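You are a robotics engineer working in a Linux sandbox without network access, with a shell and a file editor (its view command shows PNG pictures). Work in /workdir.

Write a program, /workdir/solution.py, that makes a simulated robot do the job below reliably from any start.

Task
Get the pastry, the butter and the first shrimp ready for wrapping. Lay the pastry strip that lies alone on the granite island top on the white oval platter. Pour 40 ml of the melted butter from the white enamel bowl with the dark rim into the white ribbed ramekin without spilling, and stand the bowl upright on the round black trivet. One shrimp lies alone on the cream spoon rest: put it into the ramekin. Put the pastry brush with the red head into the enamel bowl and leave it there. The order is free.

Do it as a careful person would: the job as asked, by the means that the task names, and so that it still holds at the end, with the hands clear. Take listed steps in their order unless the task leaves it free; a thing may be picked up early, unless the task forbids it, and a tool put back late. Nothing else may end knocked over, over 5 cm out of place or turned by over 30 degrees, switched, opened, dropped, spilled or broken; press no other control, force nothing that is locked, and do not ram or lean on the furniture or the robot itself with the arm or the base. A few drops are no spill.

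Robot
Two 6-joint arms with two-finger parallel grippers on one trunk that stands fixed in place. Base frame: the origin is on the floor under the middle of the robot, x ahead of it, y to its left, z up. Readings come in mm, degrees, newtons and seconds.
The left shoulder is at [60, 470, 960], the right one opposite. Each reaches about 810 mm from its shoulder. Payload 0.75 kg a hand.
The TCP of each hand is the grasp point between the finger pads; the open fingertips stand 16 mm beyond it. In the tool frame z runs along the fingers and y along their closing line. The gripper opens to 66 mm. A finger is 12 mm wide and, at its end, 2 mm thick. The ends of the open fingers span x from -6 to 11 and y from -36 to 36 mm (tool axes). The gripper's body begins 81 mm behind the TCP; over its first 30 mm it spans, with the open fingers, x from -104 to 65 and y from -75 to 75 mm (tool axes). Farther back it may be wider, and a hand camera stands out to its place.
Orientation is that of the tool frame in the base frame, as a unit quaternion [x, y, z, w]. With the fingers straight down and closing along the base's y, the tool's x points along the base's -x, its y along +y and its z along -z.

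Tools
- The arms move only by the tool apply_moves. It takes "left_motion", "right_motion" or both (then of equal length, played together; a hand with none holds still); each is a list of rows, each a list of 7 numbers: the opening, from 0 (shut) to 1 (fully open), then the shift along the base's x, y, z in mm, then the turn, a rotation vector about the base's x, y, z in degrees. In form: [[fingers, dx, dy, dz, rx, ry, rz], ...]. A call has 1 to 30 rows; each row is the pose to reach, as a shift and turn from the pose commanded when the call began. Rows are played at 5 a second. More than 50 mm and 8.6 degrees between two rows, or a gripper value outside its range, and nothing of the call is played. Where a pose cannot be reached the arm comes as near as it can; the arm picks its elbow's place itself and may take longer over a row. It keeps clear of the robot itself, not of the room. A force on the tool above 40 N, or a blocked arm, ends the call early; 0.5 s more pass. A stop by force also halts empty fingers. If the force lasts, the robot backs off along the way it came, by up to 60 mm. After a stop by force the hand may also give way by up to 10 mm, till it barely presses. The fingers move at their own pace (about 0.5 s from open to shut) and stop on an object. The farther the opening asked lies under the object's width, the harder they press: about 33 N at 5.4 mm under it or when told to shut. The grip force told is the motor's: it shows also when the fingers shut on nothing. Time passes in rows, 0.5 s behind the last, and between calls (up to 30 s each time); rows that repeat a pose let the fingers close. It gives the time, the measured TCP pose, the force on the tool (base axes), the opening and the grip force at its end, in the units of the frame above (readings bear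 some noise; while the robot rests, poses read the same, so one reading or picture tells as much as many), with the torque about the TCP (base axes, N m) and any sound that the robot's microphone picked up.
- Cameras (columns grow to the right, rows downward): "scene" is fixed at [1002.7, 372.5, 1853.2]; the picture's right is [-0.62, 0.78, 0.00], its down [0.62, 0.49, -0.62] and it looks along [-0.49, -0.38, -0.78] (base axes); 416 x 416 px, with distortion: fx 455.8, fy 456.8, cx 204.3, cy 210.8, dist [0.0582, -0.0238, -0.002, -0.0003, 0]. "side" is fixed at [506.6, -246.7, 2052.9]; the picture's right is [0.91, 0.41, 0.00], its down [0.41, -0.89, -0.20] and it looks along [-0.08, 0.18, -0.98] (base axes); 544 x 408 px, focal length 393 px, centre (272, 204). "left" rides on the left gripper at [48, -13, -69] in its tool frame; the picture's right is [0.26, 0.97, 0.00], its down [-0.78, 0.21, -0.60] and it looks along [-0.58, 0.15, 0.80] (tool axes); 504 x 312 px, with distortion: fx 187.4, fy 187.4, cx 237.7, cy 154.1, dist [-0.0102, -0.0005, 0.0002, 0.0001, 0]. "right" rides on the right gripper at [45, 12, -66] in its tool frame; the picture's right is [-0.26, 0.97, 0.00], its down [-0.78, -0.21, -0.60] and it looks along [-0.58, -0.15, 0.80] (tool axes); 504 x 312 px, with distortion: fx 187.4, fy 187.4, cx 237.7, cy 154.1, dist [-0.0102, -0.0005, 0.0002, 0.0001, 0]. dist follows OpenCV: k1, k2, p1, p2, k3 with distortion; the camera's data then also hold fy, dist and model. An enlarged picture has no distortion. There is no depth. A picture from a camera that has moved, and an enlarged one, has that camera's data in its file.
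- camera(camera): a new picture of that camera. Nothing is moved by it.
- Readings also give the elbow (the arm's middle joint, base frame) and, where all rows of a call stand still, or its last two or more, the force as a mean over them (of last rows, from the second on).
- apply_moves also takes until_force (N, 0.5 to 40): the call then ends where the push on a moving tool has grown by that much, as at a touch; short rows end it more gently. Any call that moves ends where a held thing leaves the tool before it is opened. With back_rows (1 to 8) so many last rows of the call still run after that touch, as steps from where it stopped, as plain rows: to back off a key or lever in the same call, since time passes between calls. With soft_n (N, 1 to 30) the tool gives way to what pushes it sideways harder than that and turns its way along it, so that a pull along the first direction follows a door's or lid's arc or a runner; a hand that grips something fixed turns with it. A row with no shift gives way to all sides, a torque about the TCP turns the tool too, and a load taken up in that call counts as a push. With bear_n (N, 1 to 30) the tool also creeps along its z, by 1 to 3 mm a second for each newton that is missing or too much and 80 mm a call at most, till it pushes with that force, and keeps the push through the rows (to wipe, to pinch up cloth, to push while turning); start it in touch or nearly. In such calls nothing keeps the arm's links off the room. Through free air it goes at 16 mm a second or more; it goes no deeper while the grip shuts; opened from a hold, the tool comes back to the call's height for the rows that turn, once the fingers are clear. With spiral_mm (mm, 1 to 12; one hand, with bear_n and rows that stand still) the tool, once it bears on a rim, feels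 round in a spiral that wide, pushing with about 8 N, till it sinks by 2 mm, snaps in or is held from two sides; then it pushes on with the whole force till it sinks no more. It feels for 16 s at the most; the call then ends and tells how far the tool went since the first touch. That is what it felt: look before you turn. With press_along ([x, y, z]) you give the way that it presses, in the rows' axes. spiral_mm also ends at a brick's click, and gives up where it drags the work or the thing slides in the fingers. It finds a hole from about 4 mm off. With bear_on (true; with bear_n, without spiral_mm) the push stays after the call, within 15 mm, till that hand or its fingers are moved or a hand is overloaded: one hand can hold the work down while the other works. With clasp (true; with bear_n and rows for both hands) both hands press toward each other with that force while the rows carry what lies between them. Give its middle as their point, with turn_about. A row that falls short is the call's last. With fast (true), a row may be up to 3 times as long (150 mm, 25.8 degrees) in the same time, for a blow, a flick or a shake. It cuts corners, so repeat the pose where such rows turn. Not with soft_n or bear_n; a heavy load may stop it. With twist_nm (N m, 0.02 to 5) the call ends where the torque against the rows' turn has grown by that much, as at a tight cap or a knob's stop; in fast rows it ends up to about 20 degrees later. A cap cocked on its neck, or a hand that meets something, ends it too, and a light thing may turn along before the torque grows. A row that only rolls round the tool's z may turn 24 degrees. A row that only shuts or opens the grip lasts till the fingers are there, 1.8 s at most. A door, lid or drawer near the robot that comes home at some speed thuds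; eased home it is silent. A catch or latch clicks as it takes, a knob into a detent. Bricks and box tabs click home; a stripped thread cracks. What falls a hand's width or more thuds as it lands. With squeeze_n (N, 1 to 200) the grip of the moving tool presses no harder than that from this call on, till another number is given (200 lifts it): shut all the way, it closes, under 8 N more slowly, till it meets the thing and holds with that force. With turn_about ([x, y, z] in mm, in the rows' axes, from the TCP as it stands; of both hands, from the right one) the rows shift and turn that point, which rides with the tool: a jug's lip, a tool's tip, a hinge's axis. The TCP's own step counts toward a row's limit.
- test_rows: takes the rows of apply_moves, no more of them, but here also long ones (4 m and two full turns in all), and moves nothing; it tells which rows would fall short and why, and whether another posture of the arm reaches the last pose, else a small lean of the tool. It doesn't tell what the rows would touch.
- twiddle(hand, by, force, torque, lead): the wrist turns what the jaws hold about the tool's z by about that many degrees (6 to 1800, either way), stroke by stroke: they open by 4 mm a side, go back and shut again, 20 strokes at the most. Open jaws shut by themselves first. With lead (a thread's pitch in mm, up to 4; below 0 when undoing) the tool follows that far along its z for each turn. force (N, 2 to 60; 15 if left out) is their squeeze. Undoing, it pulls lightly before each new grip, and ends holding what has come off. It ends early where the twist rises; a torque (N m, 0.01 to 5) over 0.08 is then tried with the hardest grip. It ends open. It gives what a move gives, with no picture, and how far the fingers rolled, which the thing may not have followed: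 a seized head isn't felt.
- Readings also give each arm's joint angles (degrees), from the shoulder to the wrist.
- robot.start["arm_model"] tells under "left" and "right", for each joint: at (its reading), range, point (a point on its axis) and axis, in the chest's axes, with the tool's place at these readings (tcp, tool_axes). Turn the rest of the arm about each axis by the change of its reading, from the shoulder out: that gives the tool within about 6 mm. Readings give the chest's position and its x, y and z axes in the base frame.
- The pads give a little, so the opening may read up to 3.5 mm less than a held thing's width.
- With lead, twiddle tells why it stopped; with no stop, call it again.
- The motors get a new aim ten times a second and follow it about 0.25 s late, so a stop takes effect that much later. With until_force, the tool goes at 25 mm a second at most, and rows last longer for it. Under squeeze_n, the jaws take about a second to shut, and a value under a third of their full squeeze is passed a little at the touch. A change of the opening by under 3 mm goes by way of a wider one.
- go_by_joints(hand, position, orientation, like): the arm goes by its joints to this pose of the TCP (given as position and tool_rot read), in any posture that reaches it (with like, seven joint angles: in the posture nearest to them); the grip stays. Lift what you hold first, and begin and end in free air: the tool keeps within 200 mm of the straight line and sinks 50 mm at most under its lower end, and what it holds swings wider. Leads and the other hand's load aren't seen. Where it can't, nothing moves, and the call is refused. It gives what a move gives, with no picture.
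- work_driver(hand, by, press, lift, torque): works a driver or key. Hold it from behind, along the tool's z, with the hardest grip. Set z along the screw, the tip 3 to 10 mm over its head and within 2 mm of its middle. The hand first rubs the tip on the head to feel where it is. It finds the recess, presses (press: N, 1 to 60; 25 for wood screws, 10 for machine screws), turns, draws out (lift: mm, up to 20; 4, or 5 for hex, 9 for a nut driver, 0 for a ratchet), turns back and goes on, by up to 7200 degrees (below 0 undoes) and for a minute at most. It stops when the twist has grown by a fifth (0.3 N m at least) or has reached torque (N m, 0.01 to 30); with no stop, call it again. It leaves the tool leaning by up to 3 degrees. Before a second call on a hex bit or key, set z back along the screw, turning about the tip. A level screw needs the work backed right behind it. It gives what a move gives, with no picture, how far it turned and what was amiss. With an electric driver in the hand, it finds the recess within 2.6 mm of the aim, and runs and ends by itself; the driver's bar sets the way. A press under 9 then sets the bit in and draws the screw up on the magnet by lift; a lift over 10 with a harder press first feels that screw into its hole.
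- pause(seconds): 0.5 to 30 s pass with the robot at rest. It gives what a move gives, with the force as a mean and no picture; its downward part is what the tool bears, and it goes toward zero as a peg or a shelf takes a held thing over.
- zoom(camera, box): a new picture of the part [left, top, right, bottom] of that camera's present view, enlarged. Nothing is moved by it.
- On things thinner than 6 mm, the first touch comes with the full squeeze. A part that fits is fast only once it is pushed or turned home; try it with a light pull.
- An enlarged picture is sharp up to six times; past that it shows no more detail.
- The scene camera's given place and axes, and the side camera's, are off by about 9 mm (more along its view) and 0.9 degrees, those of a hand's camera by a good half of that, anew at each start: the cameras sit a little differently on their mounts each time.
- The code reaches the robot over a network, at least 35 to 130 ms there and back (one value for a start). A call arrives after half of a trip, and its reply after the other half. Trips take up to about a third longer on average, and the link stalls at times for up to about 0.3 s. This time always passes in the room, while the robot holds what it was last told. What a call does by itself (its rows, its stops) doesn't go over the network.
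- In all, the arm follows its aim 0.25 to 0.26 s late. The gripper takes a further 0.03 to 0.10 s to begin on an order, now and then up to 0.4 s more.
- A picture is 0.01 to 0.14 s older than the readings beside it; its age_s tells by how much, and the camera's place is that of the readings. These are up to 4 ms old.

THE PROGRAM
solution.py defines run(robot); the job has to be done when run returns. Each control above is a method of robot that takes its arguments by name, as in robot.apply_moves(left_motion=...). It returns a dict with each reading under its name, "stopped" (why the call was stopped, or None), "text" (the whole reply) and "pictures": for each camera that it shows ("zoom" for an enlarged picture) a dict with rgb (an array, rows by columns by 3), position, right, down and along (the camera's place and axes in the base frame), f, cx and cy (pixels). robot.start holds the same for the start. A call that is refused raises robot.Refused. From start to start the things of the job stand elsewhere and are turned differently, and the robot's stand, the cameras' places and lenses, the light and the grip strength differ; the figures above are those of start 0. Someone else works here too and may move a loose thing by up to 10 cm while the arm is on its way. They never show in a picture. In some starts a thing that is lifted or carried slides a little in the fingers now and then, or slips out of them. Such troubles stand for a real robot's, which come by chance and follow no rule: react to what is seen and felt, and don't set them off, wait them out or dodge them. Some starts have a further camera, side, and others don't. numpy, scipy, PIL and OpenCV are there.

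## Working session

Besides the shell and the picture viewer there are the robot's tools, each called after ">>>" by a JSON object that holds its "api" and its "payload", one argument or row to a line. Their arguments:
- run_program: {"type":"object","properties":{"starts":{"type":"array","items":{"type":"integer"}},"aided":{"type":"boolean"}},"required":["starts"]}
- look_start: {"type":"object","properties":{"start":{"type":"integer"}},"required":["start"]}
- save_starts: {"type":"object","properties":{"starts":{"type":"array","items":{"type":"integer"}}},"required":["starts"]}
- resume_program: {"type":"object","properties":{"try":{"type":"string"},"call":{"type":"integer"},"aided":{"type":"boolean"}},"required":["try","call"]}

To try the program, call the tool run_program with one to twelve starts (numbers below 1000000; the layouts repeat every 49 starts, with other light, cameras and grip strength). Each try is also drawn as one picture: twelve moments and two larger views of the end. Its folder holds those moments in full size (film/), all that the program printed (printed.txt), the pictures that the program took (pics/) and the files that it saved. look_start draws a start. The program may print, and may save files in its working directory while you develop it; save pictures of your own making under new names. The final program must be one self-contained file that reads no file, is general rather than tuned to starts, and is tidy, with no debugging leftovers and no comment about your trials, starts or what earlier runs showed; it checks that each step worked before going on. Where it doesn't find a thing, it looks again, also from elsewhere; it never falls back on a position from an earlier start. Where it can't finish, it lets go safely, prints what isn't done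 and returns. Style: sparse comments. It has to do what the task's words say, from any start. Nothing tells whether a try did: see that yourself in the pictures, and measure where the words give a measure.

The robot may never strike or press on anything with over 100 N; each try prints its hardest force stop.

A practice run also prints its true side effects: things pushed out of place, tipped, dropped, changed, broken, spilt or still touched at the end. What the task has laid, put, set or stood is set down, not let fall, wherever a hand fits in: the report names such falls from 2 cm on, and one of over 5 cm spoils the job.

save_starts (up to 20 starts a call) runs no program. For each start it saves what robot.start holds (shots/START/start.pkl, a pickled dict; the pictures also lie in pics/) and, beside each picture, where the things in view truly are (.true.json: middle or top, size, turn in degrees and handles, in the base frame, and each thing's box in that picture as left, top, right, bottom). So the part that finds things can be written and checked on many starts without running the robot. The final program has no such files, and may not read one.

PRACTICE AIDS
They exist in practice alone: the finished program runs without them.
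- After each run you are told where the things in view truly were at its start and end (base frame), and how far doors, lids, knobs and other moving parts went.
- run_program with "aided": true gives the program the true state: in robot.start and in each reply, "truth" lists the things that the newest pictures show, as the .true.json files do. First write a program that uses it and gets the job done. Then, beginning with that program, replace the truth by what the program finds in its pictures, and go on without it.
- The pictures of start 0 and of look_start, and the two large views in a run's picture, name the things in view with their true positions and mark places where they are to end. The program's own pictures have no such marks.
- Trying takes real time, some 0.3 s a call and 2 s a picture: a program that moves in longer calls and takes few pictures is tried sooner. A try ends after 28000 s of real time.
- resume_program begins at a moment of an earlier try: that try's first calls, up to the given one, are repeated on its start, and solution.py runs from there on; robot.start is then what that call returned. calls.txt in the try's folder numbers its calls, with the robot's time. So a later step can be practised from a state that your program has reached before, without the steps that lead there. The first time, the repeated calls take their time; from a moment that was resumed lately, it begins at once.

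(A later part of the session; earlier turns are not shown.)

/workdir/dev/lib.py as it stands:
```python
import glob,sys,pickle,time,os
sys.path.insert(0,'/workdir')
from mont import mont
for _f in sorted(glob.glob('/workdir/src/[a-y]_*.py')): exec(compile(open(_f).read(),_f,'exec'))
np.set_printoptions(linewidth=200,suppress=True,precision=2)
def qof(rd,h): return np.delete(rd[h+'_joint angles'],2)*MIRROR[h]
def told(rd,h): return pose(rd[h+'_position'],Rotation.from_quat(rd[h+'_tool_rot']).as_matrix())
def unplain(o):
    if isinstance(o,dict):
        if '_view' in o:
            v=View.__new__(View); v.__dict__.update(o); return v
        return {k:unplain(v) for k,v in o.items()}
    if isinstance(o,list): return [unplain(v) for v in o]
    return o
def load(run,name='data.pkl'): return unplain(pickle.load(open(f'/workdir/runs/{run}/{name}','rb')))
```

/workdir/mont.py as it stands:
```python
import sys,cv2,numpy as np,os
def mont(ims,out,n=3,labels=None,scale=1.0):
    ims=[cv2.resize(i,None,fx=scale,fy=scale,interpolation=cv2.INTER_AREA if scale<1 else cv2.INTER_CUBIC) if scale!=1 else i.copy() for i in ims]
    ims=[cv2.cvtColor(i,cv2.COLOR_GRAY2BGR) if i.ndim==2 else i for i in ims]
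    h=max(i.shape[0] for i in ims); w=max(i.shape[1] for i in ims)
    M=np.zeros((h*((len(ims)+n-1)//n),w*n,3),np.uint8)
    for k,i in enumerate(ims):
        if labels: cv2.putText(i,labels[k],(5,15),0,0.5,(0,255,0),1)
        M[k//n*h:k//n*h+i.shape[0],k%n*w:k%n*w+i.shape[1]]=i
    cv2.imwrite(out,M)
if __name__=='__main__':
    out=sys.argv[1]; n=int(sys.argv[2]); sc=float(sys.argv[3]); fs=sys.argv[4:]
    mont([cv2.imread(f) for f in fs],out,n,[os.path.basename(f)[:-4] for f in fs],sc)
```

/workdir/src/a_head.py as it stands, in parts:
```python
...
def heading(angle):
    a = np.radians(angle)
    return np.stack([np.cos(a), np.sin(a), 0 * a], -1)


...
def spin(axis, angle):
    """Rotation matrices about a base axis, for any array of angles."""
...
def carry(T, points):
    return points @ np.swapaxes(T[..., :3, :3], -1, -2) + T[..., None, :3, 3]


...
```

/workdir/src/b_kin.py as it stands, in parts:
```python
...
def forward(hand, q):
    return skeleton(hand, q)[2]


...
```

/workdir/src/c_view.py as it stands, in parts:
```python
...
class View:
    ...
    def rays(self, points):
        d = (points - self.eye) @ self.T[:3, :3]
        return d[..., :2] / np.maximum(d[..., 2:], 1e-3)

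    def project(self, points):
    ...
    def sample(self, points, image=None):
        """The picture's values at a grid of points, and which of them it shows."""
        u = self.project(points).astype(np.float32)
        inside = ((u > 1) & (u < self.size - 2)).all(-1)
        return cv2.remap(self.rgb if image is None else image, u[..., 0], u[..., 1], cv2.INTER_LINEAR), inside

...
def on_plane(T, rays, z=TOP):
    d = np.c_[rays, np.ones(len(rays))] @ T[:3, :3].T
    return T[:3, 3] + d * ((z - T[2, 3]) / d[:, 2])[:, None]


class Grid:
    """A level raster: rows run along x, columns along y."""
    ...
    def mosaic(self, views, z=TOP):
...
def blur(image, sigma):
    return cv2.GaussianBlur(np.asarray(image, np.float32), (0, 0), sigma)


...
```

```bash
cd /workdir/dev; cat > t7.py <<'E'
from lib import *
D=load('008_start5')
prev={}
for tag,h,aim,q,T,t,F,M in D['log']:
    if h=='right':
        pa,pq=prev.get(h,(aim,q))
        print(tag[:5].ljust(5),'aim',np.round(aim[:3]),'da',np.round(aim-pa,1),'dq',np.round((q-pq)[[0,1,2,4]],1),'e',np.round(aim-q,1),'dp',np.round((T-forward(h,aim))[:3,3],1))
    prev[h]=(aim,q)
ims=[];lab=[]
for n in ['white enamel bowl','ramekin','peeled shrimp']:
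    for v in D['views'][n]: ims.append(v.rgb[:,:,::-1]); lab.append(v.name)
mont(ims,'/tmp/m.png',5,lab,0.62)
E
python3 t7.py | sed 's/  */ /g'
```

```text
jump aim [-20. -15. 90.] da [0. 0. 0. 0. 0. 0.] dq [0. 0. 0. 0.] e [-0.2 -1.5 -0.1 -0.1 0. -0.3] dp [ 4.4 -0.3 -7.4]
cal aim [ 2. 1. 77.] da [ 21.6 16.3 -13.2 0. 1.8 0. ] dq [ 21. 14.9 -12.4 1.5] e [ 0.4 -0.1 -0.9 0. 0.3 0.2] dp [-0.9 -2.5 -5.1]
cal aim [-1. 4. 85.] da [ -3. 2.8 7.9 23.7 -18.6 -2.3] dq [ -2.7 3. 7.1 -18.1] e [ 0.1 -0.3 -0.1 0.4 -0.2 0.1] dp [ 0.1 -1.9 -2.9]
cal aim [20. 17. 60.] da [ 21.7 13.1 -24.3 -23.7 4.1 112.3] dq [ 21.4 13. -23.1 3.6] e [ 0.4 -0.2 -1.3 -0.4 0.4 0.4] dp [-0.6 -2.2 -8.1]
cal aim [21. 25. 56.] da [ 0.5 8.2 -4.6 -0. -33.6 40. ] dq [ 0.6 8.4 -5.4 -32.5] e [ 0.3 -0.4 -0.5 -0.3 -0.7 0.5] dp [-0.6 -2.7 -9.8]
cal aim [16. 17. 66.] da [ -5.1 -7.9 10. -25.9 27.7 -89.7] dq [-4.6 -5.6 8.9 27.4] e [-0.3 -2.7 0.6 -0.2 -0.4 -0.4] dp [ 5.5 4.7 -20.3]
cal aim [24. -5. 90.] da [ 8. -22.5 24.4 25.9 8.3 -130.3] dq [ 7.5 -23.6 25. 7.7] e [ 0.2 -1.7 0. 0. 0.2 -0.1] dp [ 4.5 0.8 -10.1]
cal aim [36. 20. 54.] da [ 12. 24.8 -36.5 -0. 6.6 50. ] dq [ 12.1 23.9 -36.3 7.1] e [ 0.2 -0.7 -0.1 -0. -0.3 0.5] dp [ 1.5 -1.1 -5.9]
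 aim [18. 3. 77.] da [-17.5 -16.4 22.8 0.9 -17.3 17.4] dq [-17.3 -14.7 22.3 -17.1] e [ 0. -2.4 0.4 0.1 -0.5 0.5] dp [ 5.4 1.4 -15.9]
 aim [ 28. -16. 133.] da [ 9.5 -19.7 56.2 -0. -61.5 0. ] dq [ 9.3 -20.5 56. -61.1] e [ 0.2 -1.6 0.6 -0.5 -0.9 0.5] dp [ 1.3 0.1 -8.7]
 aim [18. 3. 77.] da [ -9.5 19.7 -56.2 0. 61.5 -0. ] dq [ -9.2 17.8 -53.7 59.7] e [-0.1 0.3 -1.9 0.1 0.9 0.2] dp [-2.3 -0.8 -8.1]
 aim [12. 18. 55.] da [ -6.2 14.4 -21.9 0. 17.5 -0. ] dq [ -6.2 14.8 -22.5 18.1] e [-0. -0.1 -1.3 -0. 0.3 0.2] dp [-1.2 0.3 -7.2]
 aim [12. 32. 46.] da [ 0.1 13.8 -8.8 0. -44.9 -165. ] dq [ 0. 14.2 -9.6 -44.1] e [ 0. -0.5 -0.5 -0. -0.6 -0.1] dp [ -0.5 0. -11. ]
roll aim [11. 36. 54.] da [ -1. 4.5 7.7 0. -32.2 5. ] dq [ -0.9 4.1 7.5 -32.4] e [-0.1 -0.1 -0.3 0.2 -0.3 0. ] dp [-0.8 1.2 -5.5]
roll aim [11. 36. 54.] da [ 0. 0. 0. 0. 0. 40.] dq [ 0. 0.4 0. -0.1] e [-0.1 -0.5 -0.3 0.7 -0.2 -0.4] dp [ 0.4 0.1 -10. ]
roll aim [11. 36. 54.] da [ 0. 0. 0. 0. 0. 40.] dq [ 0. 0.1 0. -0.1] e [-0.1 -0.6 -0.3 0.4 -0.1 -0.2] dp [ 0.6 0.6 -10.7]
roll aim [11. 36. 54.] da [ 0. 0. 0. 0. 0. 40.] dq [-0.1 0. 0. 0.2] e [ 0. -0.6 -0.3 -0.1 -0.3 0.4] dp [ 0.5 0.6 -11.6]
roll aim [11. 36. 54.] da [ 0. 0. 0. 0. 0. 40.] dq [ 0. 0.1 -0.1 -0.2] e [ 0. -0.7 -0.2 0.1 -0.1 0.1] dp [ 1.1 0.2 -11. ]
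roll aim [11. 36. 54.] da [ 0. 0. 0. 0. 0. 40.] dq [0. 0. 0. 0.3] e [ 0. -0.7 -0.2 0.6 -0.4 -0.2] dp [ 0.7 -0.2 -12.2]
roll aim [11. 36. 54.] da [ 0. 0. 0. 0. 0. 40.] dq [ 0. 0. 0. -0.2] e [ 0. -0.7 -0.2 -0. -0.2 0. ] dp [ 1.1 0.4 -11.8]
roll aim [11. 36. 54.] da [ 0. 0. 0. 0. 0. 40.] dq [0. 0.1 0. 0.1] e [ 0. -0.8 -0.2 -0.1 -0.3 0.4] dp [ 1. 0.5 -12.8]
roll aim [11. 36. 54.] da [ 0. 0. 0. 0. 0. 40.] dq [ 0. 0. 0. -0.4] e [ 0. -0.8 -0.2 -0.4 0.1 0.7] dp [ 1.3 0.9 -12.4]
roll aim [ 9. 18. 68.] da [ -2.2 -17.6 14.4 -0. 38.2 -20. ] dq [ -1.9 -15.8 14. 38.1] e [-0.3 -2.6 0.2 -0. 0.2 -0.4] dp [ 5.2 3.4 -23.8]
roll aim [ 9. 18. 68.] da [ 0. 0. 0. 0. 0. -70.] dq [-0.2 -0.2 0.3 0.3] e [-0.1 -2.4 -0.1 0.2 -0.1 -0.5] dp [ 3.8 0.5 -25.3]
roll aim [ 9. 18. 68.] da [ 0. 0. 0. 0. 0. -70.] dq [0. 0. 0.1 0.2] e [-0.1 -2.4 -0.2 -0. -0.3 -0.4] dp [ 3. 0.7 -25.3]
roll aim [ 9. 18. 68.] da [ 0. 0. 0. 0. 0. -70.] dq [ 0. -0.1 0.2 -0.2] e [-0.1 -2.3 -0.4 0.4 -0.1 -0.7] dp [ 2.8 0. -25.6]
roll aim [ 9. 18. 68.] da [ 0. 0. 0. 0. 0. -70.] dq [-0.1 -0.1 -0.1 0.1] e [ 0. -2.2 -0.3 0.1 -0.2 -0.3] dp [ 2.4 0.3 -24.5]
step aim [11. 26. 59.] da [ 1.8 7. -9.1 -0. -10.9 140. ] dq [ 1.8 5. -8.3 -11. ] e [ 0. -0.2 -1.1 0.2 -0.2 0. ] dp [ -2. -2.1 -10.8]
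step aim [11. 25. 67.] da [ 0. -0.3 8.1 0. -7.8 -0. ] dq [ 0. 0.1 7.4 -7.7] e [ 0. -0.6 -0.4 0.3 -0.3 -0.3] dp [ -0.6 -0.8 -10.6]
pause aim [11. 25. 67.] da [0. 0. 0. 0. 0. 0.] dq [ 0. 0. 0.2 -0.2] e [ 0. -0.6 -0.6 0.3 -0.1 -0.3] dp [ -0.6 -0.8 -11.7]
pause aim [11. 25. 67.] da [0. 0. 0. 0. 0. 0.] dq [0.1 0. 0.1 0. ] e [-0.1 -0.6 -0.7 0.3 -0.1 -0.3] dp [ -0.7 -0.7 -12.2]
step aim [11. 26. 73.] da [ 0. 0.9 6.3 0. -7.1 0. ] dq [ 0. 0.3 5.5 -6.5] e [-0.1 0. 0.1 0.3 -0.7 -0.3] dp [-1.4 -0.7 -1.5]
pause aim [11. 26. 73.] da [0. 0. 0. 0. 0. 0.] dq [ 0. 0.1 0.3 -0.3] e [-0.1 -0.1 -0.2 0.3 -0.4 -0.3] dp [-1.6 -0.5 -3.6]
pause aim [11. 26. 73.] da [0. 0. 0. 0. 0. 0.] dq [0. 0. 0.1 0. ] e [-0.1 -0.1 -0.3 0.3 -0.4 -0.3] dp [-1.7 -0.5 -4.5]
step aim [11. 26. 74.] da [ 0. 0.2 0.7 0. -0.9 -0. ] dq [ 0. 0.2 0.4 -0.8] e [-0.1 -0.1 -0.1 0.3 -0.5 -0.3] dp [-1.4 -0.5 -3.1]
step aim [11. 26. 74.] da [ 0. 0.1 0.3 0. -0.3 0. ] dq [ 0. 0.2 0.3 -0.4] e [-0.1 -0.2 -0.1 0.3 -0.4 -0.3] dp [-1.4 -0.3 -4.3]
step aim [11. 26. 74.] da [ 0. -0.2 -0.7 -0. 0.9 0. ] dq [0. 0. 0. 0.4] e [-0.1 -0.4 -0.8 0.2 0. -0.2] dp [ -2.2 -0.4 -10.4]
step aim [11. 26. 73.] da [ 0. -0.2 -0.7 0. 0.9 -0. ] dq [ 0. 0. -0.4 0.8] e [-0.1 -0.6 -1. 0.2 0.1 -0.2] dp [ -2.6 -0.2 -14. ]
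step aim [11. 26. 72.] da [ 0. -0.2 -0.7 0. 0.9 0. ] dq [ 0. 0. -1. 1.] e [-0.1 -0.8 -0.8 0.2 -0.1 -0.2] dp [ -1.5 -0.1 -13.8]
step aim [11. 26. 71.] da [ 0. -0.1 -0.7 0. 0.9 -0. ] dq [ 0. 0. -0.6 0.8] e [-0.1 -0.9 -0.9 0.1 0. -0.1] dp [ -2. -0.1 -16.6]
step aim [11. 25. 70.] da [ 0. -0.2 -1.5 0. 1.8 0. ] dq [ 0. 0. -1.4 1.8] e [-0.1 -1.1 -1. 0.1 -0. -0.1] dp [ -1.5 -0.3 -20.3]
step aim [11. 25. 66.] da [ 0. -0.3 -3.4 -0. 3.7 -0. ] dq [ 0. 0. -3.4 3.6] e [-0.1 -1.4 -1. 0.2 0.1 -0.1] dp [ -0.3 -0.4 -22.8]
pause aim [11. 25. 66.] da [0. 0. 0. 0. 0. 0.] dq [ 0. 0. -0.2 0.2] e [-0.1 -1.4 -0.8 0.2 -0.1 -0.1] dp [ -0.4 -0.1 -21.7]
pause aim [11. 25. 66.] da [0. 0. 0. 0. 0. 0.] dq [ 0. 0. -0.1 0. ] e [-0.1 -1.4 -0.7 0.2 -0.1 -0.1] dp [ -0.1 -0.2 -21.1]
step aim [11. 25. 66.] da [ 0.3 0.1 -0.2 0. 0.1 -0. ] dq [ 0.2 0. -0.4 0.1] e [ 0. -1.3 -0.5 0.5 -0.2 -0.4] dp [ 0.2 -1.1 -18.2]
step aim [11. 25. 66.] da [ 0.3 0.1 -0.2 0. 0.1 -0. ] dq [ 0.3 0. -0.3 0.2] e [-0. -1.1 -0.5 0.6 -0.3 -0.5] dp [ -0. -1. -16.]
step aim [11. 25. 66.] da [-0.3 -0.1 0.2 -0. -0.1 0. ] dq [ 0. 0. -0.1 0.1] e [-0.3 -1.3 -0.1 0.4 -0.5 -0.3] dp [ 0.2 2.1 -15.5]
step aim [11. 25. 66.] da [-0.3 -0.1 0.2 -0. -0.1 0. ] dq [-0.4 0. 0. 0.1] e [-0.2 -1.4 0.1 0.1 -0.6 0.1] dp [ 0.6 2.1 -15.8]
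step aim [10. 25. 67.] da [-0.3 -0.1 0.2 -0. -0.1 0. ] dq [-0.1 0. 0. -0.2] e [-0.3 -1.5 0.3 0.4 -0.5 -0.3] dp [ 1.8 3.3 -15.1]
step aim [10. 26. 65.] da [-0.1 1.1 -1.8 0. 0.7 -0. ] dq [-0.1 0. -0.7 0.1] e [-0.3 -0.4 -0.9 0.4 0.1 -0.3] dp [ -2.2 2. -10.5]
step aim [10. 29. 61.] da [-0.2 2.4 -3.9 0. 1.5 -0. ] dq [-0.3 2.3 -3.8 1.5] e [-0.2 -0.3 -0.9 0.2 0.1 -0.1] dp [ -1.8 1.5 -10.4]
step aim [10. 27. 63.] da [ 0.1 -1.2 2. -0. -0.8 0. ] dq [ 0. 0.1 0.8 -0.3] e [-0.1 -1.6 0.2 0.2 -0.4 -0.1] dp [ 1.8 1.1 -16.4]
step aim [10. 25. 67.] da [ 0.2 -2.3 3.7 0. -1.4 0. ] dq [ 0.1 -0.9 3.6 -1.4] e [-0. -3. 0.4 0.3 -0.4 -0.2] dp [ 4.6 0. -30.8]
step aim [10. 42. 37.] da [ -0.9 17.1 -29.5 0. 12.4 -0. ] dq [ -0.8 14.5 -28.5 12.3] e [-0.1 -0.4 -0.6 -0. -0.3 0. ] dp [ -1.3 1.1 -10.2]
pause aim [10. 42. 37.] da [0. 0. 0. 0. 0. 0.] dq [ 0. 0.2 -0.5 0.2] e [-0.1 -0.6 -0.1 0.2 -0.5 0. ] dp [-0.4 1. -9.8]
pause aim [10. 42. 37.] da [0. 0. 0. 0. 0. 0.] dq [ 0. 0.1 -0.1 0. ] e [-0.1 -0.7 -0. 0.2 -0.5 0. ] dp [ -0.3 1. -10. ]
step aim [10. 41. 48.] da [ 0. -1.6 10.6 -0. -9. 0. ] dq [ 0. 0.2 10.2 -8.8] e [-0.1 -2.5 0.3 0.2 -0.7 0. ] dp [ 1. 0.9 -28.5]
pause aim [10. 41. 48.] da [0. 0. 0. 0. 0. 0.] dq [-0.1 -0.1 0.2 -0.2] e [-0. -2.4 0.1 0.2 -0.5 0. ] dp [ 1. 1. -29.7]
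pause aim [10. 41. 48.] da [0. 0. 0. 0. 0. 0.] dq [0. 0. 0.1 0. ] e [-0. -2.4 0. 0.2 -0.5 0. ] dp [ 0.9 0.8 -29.6]
step aim [ 9. 44. 42.] da [-0.1 3.4 -6.2 0. 2.8 -0. ] dq [ 0. 1.2 -4.9 2.1] e [-0.2 -0.2 -1.2 0.1 0.2 0. ] dp [ -2.3 1.6 -11.8]
step aim [ 9. 48. 34.] da [-0.1 4.2 -7.8 -0. 3.6 0. ] dq [-0.2 4. -7.4 3.5] e [-0.1 -0. -1.6 -0. 0.3 0.2] dp [ -2.4 1.2 -12. ]
step aim [ 9. 44. 42.] da [ 0.1 -4.2 7.8 0. -3.6 -0. ] dq [-0.1 -0.8 5.8 -2.8] e [ 0.1 -3.4 0.4 -0.1 -0.5 0.3] dp [ 2.2 -0.3 -40.2]
step aim [10. 35. 58.] da [ 0.4 -9. 16.1 0. -7.1 -0. ] dq [ 0.4 -9.2 15.7 -7. ] e [ 0.1 -3.2 0.8 0.3 -0.7 -0.1] dp [ 3.3 -1.5 -33.5]
pause aim [10. 35. 58.] da [0. 0. 0. 0. 0. 0.] dq [ 0. -0.3 0.6 -0.1] e [ 0.1 -2.9 0.2 0.3 -0.6 -0.2] dp [ 2. -1.4 -34.6]
pause aim [10. 35. 58.] da [0. 0. 0. 0. 0. 0.] dq [ 0.1 0. 0.1 -0.1] e [ 0. -2.9 0.1 0.3 -0.5 -0.2] dp [ 1.8 -1.3 -34.3]
step aim [10. 36. 47.] da [ 0. 0.6 -10.6 -0. 10. 0. ] dq [ 0. -0.1 -9.3 9.3] e [ 0. -2.2 -1.2 0.4 0.3 -0.4] dp [ 2.4 -1.1 -34. ]
pause aim [10. 36. 47.] da [0. 0. 0. 0. 0. 0.] dq [ 0. -0.1 -0.2 0.1] e [ 0. -2.1 -1. 0.4 0.2 -0.4] dp [ 2. -1.2 -32.6]
pause aim [10. 36. 47.] da [0. 0. 0. 0. 0. 0.] dq [ 0. 0. -0.1 0. ] e [ 0. -2.1 -0.9 0.4 0.2 -0.4] dp [ 2.3 -1.2 -31.5]
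```

View /tmp/m.png

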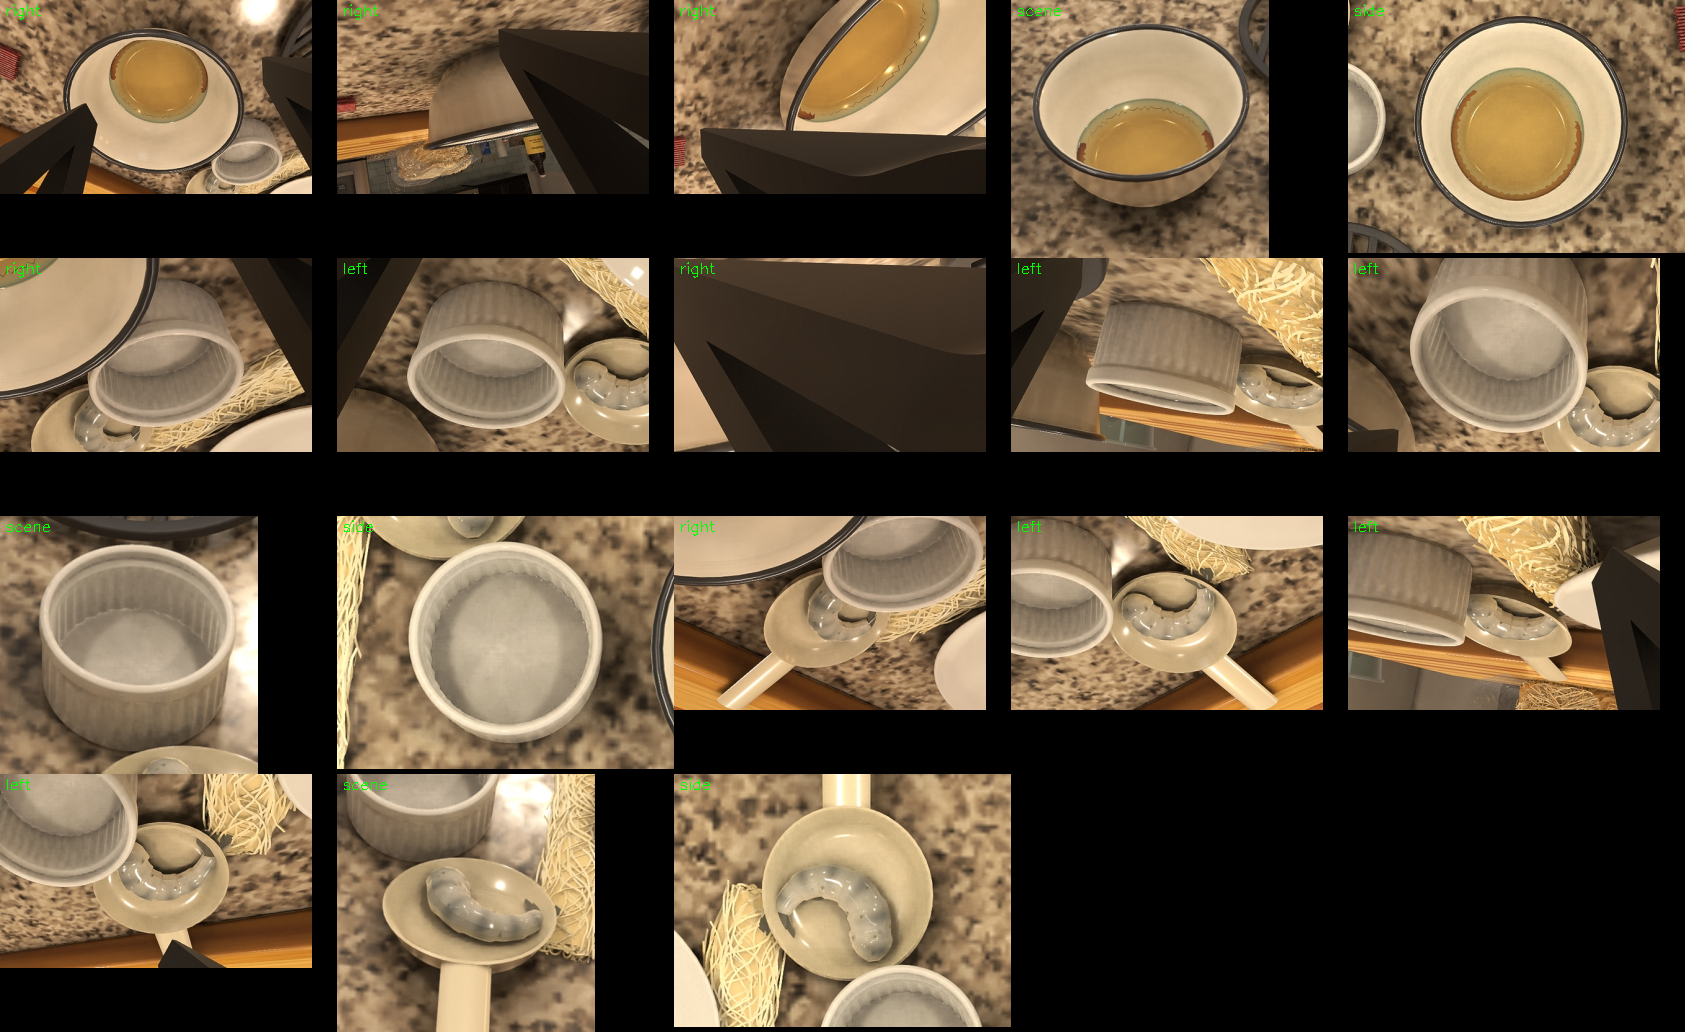

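```bash
cd /workdir/dev; cat > t8.py <<'E'
from lib import *
xs,ys,zs=np.arange(-115,76,1.5),np.arange(-90,91,1.5),np.arange(-210,25,1.5)
P=np.stack(np.meshgrid(xs,ys,zs,indexing='ij'),-1).reshape(len(xs)*len(ys),len(zs),3).astype(np.float32)
ims=[]
D=load('008_start5'); out=np.zeros(P.shape[:2],np.uint8)
for T,w,v in D['grip']:
    m=(cv2.GaussianBlur(v.rgb,(0,0),0.8).astype(int)); dark=((m[...,0]-m[...,2]<22)&(m.max(2)<125)).astype(np.uint8)
    s,ins=v.sample(carry(T,P),dark*255); out+=(ins&(s<100))
    if len(ims)<4: ims.append(np.where(dark[...,None],v.rgb[:,:,::-1],255).astype(np.uint8))
occ=(out<=1).reshape(len(xs),len(ys),len(zs)); np.save('/tmp/occ.npy',occ)
def pic(a,u,v,nu,nv):
    im=cv2.resize((255-np.clip(a*4+(a>0)*60,0,255)).astype(np.uint8),None,fx=4,fy=4,interpolation=cv2.INTER_NEAREST); im=cv2.cvtColor(im,cv2.COLOR_GRAY2BGR)
    for t in range(-200,100,20):
        if u[0]<t<u[-1]: y=int((t-u[0])/1.5*4+2); cv2.line(im,(0,y),(999,y),(255,150,0),1); cv2.putText(im,f'{nu}{t}',(0,y-2),0,0.4,(0,0,255))
        if v[0]<t<v[-1]: x=int((t-v[0])/1.5*4+2); cv2.line(im,(x,0),(x,999),(255,150,0),1); cv2.putText(im,f'{nv}{t}',(x,10),0,0.4,(0,0,255))
    return im
k=lambda z:int((z-zs[0])/1.5)
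ims=ims[:2]+[pic(occ.sum(1),xs,zs,'x','z'),pic(occ.sum(0),ys,zs,'y','z'),pic(occ[:,:,k(-85):].sum(2),xs,ys,'x','y'),pic(occ[:,:,k(-140):k(-85)].sum(2),xs,ys,'x','y')]
mont(ims,'/tmp/m.png',3,None,0.9)
for z in range(18,-80,-8):
    s=occ[:,:,k(z)]&(ys>20)[None]&(np.abs(xs)<35)[:,None]
    if s.any(): print(z,xs[s.any(1)][[0,-1]],ys[s.any(0)][[0,-1]])
E
python3 t8.py
```

```text
18 [-34.   15.5] [21. 33.]
10 [-34.  17.] [21.  37.5]
2 [-31.  20.] [21.  40.5]
-6 [-22.   21.5] [21. 45.]
-14 [-13.  14.] [21.  46.5]
-22 [-14.5  21.5] [21.  49.5]
-30 [-17.5  18.5] [31.5 54. ]
-38 [-22.   24.5] [21. 57.]
-46 [-25.  26.] [21. 60.]
-54 [-28.   30.5] [24. 63.]
-62 [-29.5  26. ] [21.  67.5]
-70 [-31.  26.] [21. 72.]
-78 [-29.5  23. ] [21.  73.5]
```

View /tmp/m.png

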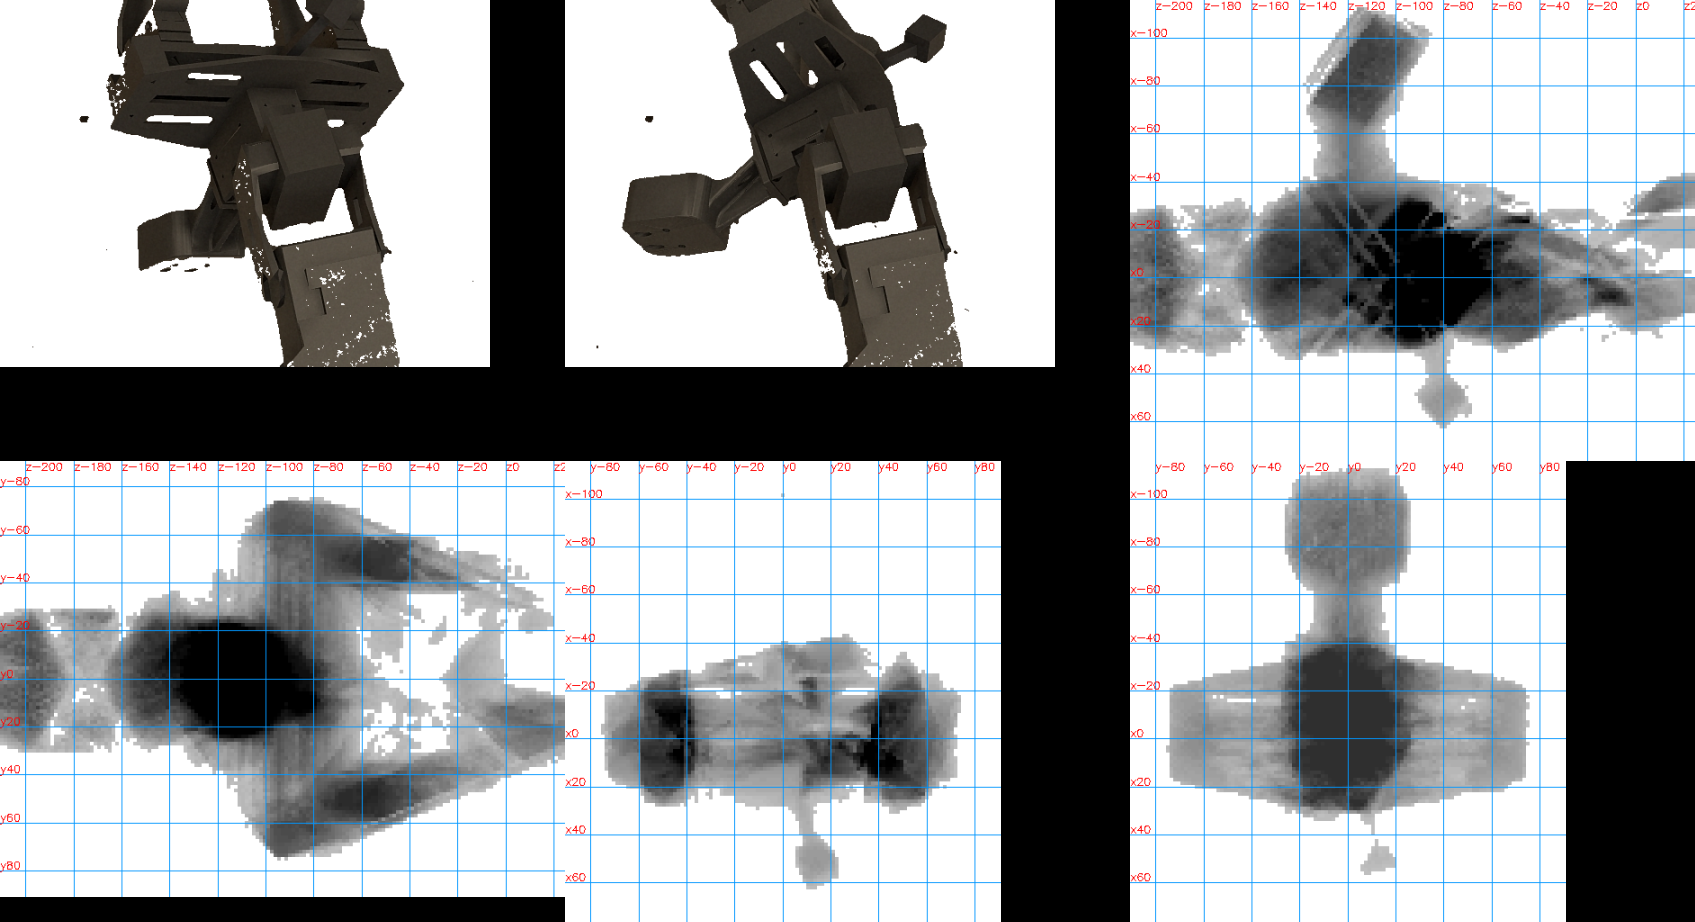

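```bash
cd /workdir/dev; cat > t9.py <<'E'
from lib import *
D=load('008_start5'); TR={t['name']:np.array(t['centre']) for t in D['truth']}
a=np.arange(0,360,2.)
def ringfit(views,c,r,z,pol,w=5):
    x=np.array([c[0],c[1],z,r,0,0.])
    for it in range(4):
        obs=[]
        for v in views:
            rad=x[3]+x[4]*np.cos(np.radians(2*a))+x[5]*np.sin(np.radians(2*a))
            s=np.arange(-w,w+.01,.1); P=np.r_[x[:3]]+heading(a)[:,None]*(rad[:,None]+s)[...,None]
            g,ins=v.sample(P,blur(v.rgb.mean(2),1.0)); 
            g=cv2.GaussianBlur(g,(0,0),sigmaX=8,sigmaY=0.5)
            k=(pol*g).argmax(1); ok=ins.all(1)&(k>2)&(k<len(s)-3)
            obs.append((v,v.rays(P[np.arange(len(a)),k])[ok]))
        def res(x):
            o=[]
            for v,n in obs:
                d=on_plane(v.T,n,x[2])[:,:2]-x[:2]; t=np.arctan2(d[:,1],d[:,0]); o.append(np.hypot(*d.T)-x[3]-x[4]*np.cos(2*t)-x[5]*np.sin(2*t))
            return np.concatenate(o)
        r_=least_squares(res,x,loss='cauchy',f_scale=.4); x=r_.x
    return x,np.median(abs(r_.fun))
V=D['views']['white enamel bowl']; c=TR['white enamel bowl']
x,e=ringfit([V[0],V[3],V[4]],c,77,990,-1); print('bowl',c,x,e); cb=x[:2]
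V2=D['views']['ramekin']; c=TR['ramekin']
x,e=ringfit([V2[i] for i in(1,4,5,6)],c,42,959,1); print('ram',c,x,e); cr=x[:2]
def over(v,c,prof,k=2):
    im=cv2.resize((255*(v.rgb[:,:,::-1]/255.)**.7).astype(np.uint8),None,fx=k,fy=k,interpolation=cv2.INTER_CUBIC)
    for r,z,col in prof:
        for u in v.project(np.r_[c,z]+r*heading(np.arange(0,360,4.))): cv2.circle(im,(int((u[0]+.5)*k),int((u[1]+.5)*k)),1,col,-1)
    return im
R_,G_,B_=(0,0,255),(0,255,0),(255,0,0)
bp=[(79.5,990,R_),(74,975,G_),(69,955,R_),(60,938,G_),(48,925,R_),(36,914,G_),(52,936,B_)]
rp=[(44.5,957,R_),(42,940,G_),(41,916,R_),(38.5,957,B_),(37,921,B_)]
mont([over(V[1],cb,bp,1.7),over(V[3],cb,bp[:]  ,1.7),over(V2[3],cr,rp,1.7),over(V2[5],cr,rp,1.7)],'/tmp/m.png',2)
E
python3 t9.py
```

```text
bowl [ 540. -150.  953.] [ 539.86 -150.62  988.33   79.91   -0.11    0.29] 0.6039750308328461
ram [550.   0. 937.] [549.57   0.46 960.25  42.83   0.12   0.19] 0.29808317684741226
```

View /tmp/m.png

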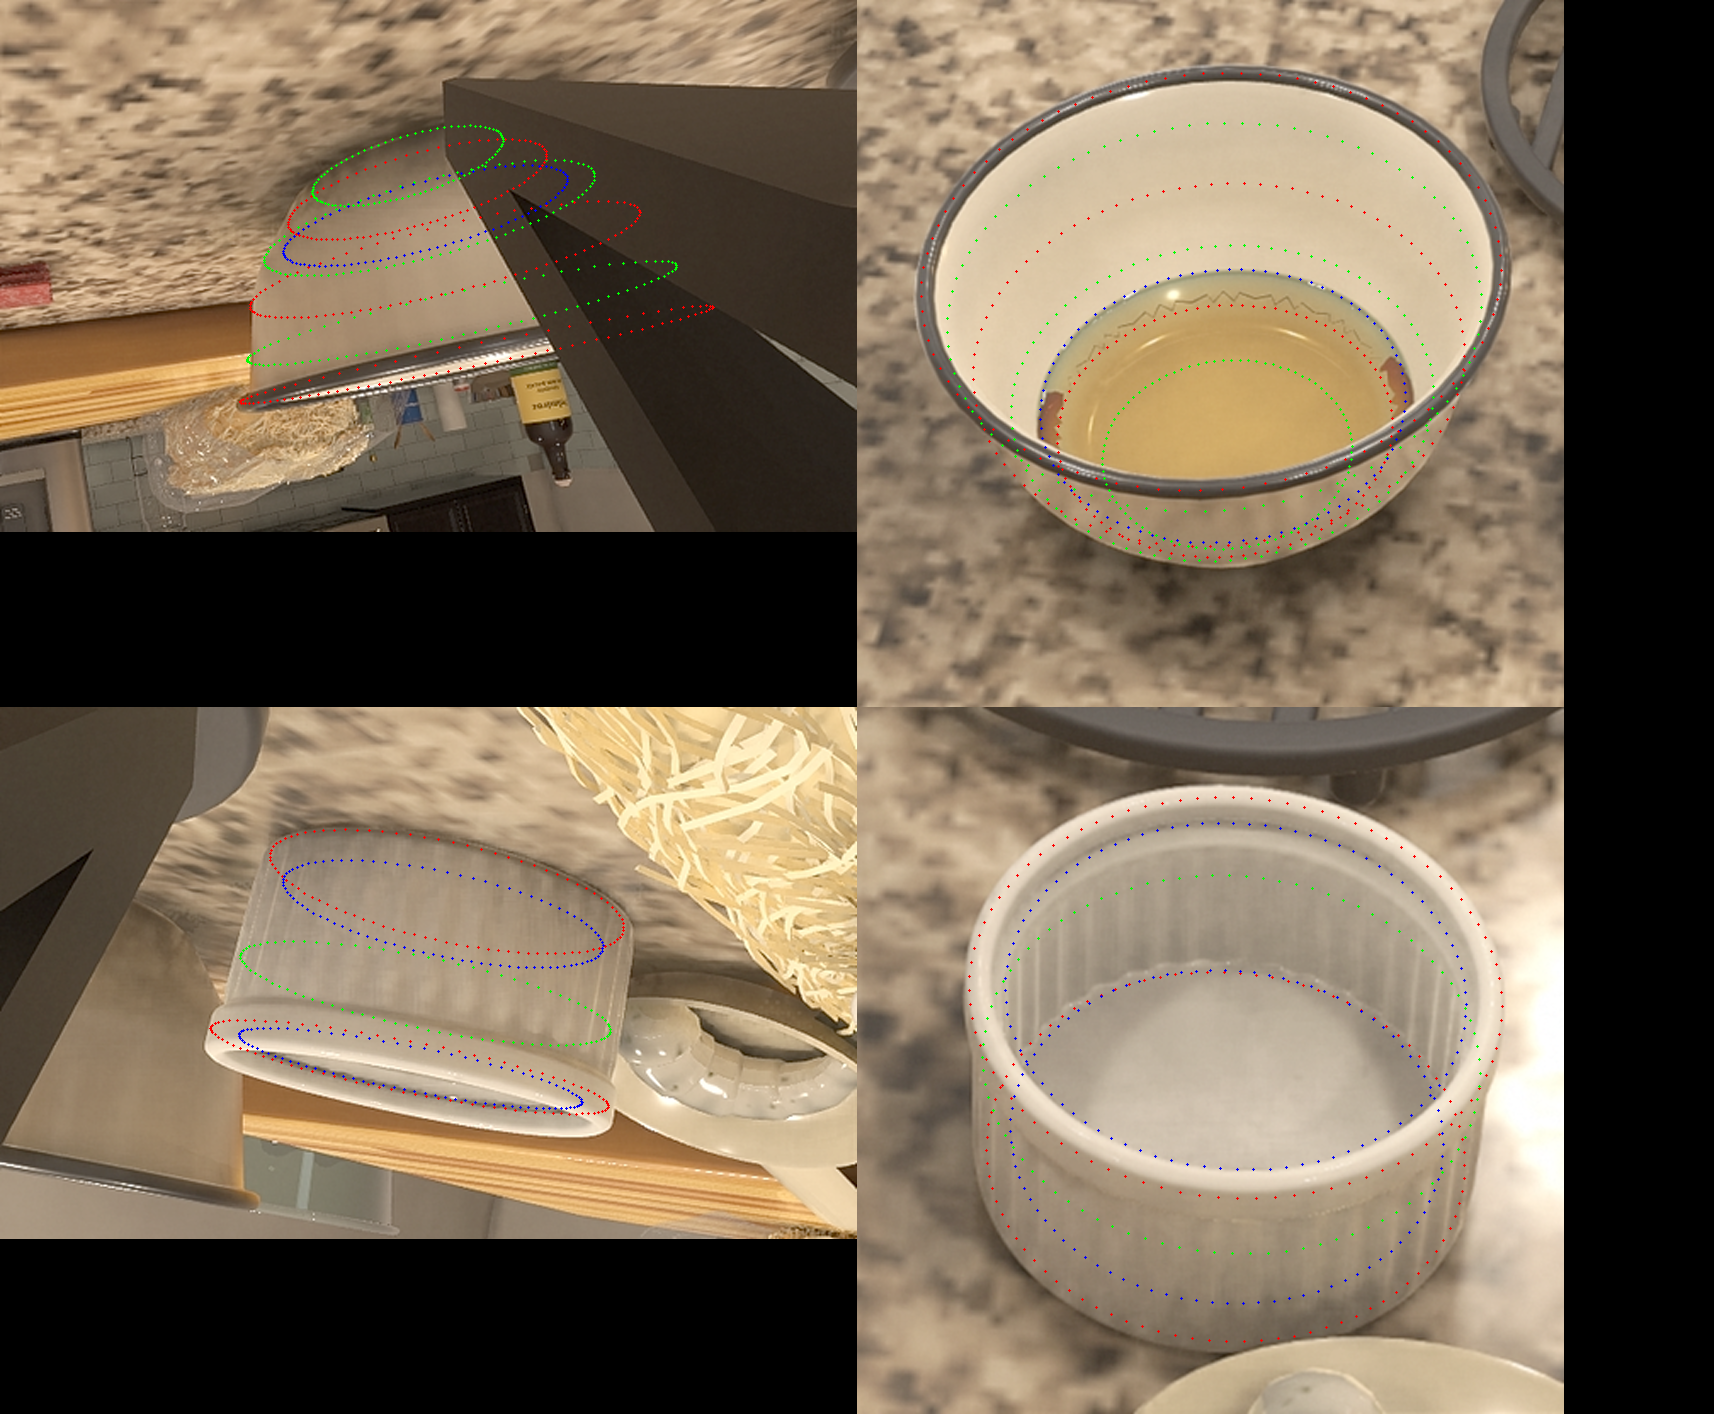

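```bash
cd /workdir/dev; cat >> lib.py <<'E'
def gridpic(v,c,half,z,res=0.25,step=10,marks=()):
    g=Grid(np.array(c[:2])-half,np.array(c[:2])+half,res); im=g.mosaic(v if isinstance(v,list) else [v],z)[0][:,:,::-1].copy()
    hx,hy=np.broadcast_to(half,2)
    for t in range(-300,301,step):
        i=int((t+hx)/res); j=int((t+hy)/res)
        if 0<=i<im.shape[0]: im[i,::3]=(255,0,0); cv2.putText(im,str(t),(0,i),0,0.35,(0,255,0))
        if 0<=j<im.shape[1]: im[::3,j]=(255,0,0); cv2.putText(im,str(t),(j,10),0,0.35,(0,255,0))
    for m in marks:
        for p in np.atleast_2d(m):
            s=on_plane((v[0] if isinstance(v,list) else v).T,(v[0] if isinstance(v,list) else v).rays(p[None]),z)[0]; cv2.circle(im,(int((s[1]-g.low[1])/res),int((s[0]-g.low[0])/res)),1,(0,0,255),-1)
    return im
def over(v,pts,k=1.0,gam=0.8):
    im=cv2.resize((255*(v.rgb[:,:,::-1]/255.)**gam).astype(np.uint8),None,fx=k,fy=k,interpolation=cv2.INTER_CUBIC)
    for n,P in enumerate(pts):
        for u in v.project(np.atleast_2d(P)):
            if abs(u).max()<1e4: cv2.circle(im,(int((u[0]+.5)*k),int((u[1]+.5)*k)),1,[(0,0,255),(0,255,0),(255,0,0),(255,0,255),(0,255,255)][n%5],-1)
    return im
E
cat > t10.py <<'E'
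from lib import *
D=load('008_start5'); TR={t['name']:np.array(t['centre']) for t in D['truth']}
V=D['views']['peeled shrimp']; c=TR['peeled shrimp']
R=spin(1,-17)
ring=lambda r,dz,n=6:np.array([637.5,32,936.5])+(r*heading(np.arange(0,360,n*1.))+[0,0,dz])@R.T
line=c+np.array([[-26,-14,-3],[-14,-16,0],[-2,-14,2],[9,-6,4],[14,6,4],[11,19,4],[3,28,3]])
pts=[ring(46,0),ring(30,-14),line]
mont([gridpic(V[5],c,65,935,0.24,marks=pts),gridpic(V[4],c,65,935,0.24,marks=pts),over(V[2],pts,1.15),over(V[1],pts,1.15),over(V[3],pts,1.15),over(V[4],pts,1.15)],'/tmp/m.png',3)
print([v.eye for v in V])
E
python3 t10.py
```

```text
[array([ 407.54, -224.79, 1164.99]), array([ 403.27,  227.11, 1163.98]), array([354.32, 177.2 , 990.42]), array([ 447.71,   88.68, 1092.01]), array([1211.17,   10.92, 1696.66]), array([ 345.95,  -86.32, 2109.73])]
```

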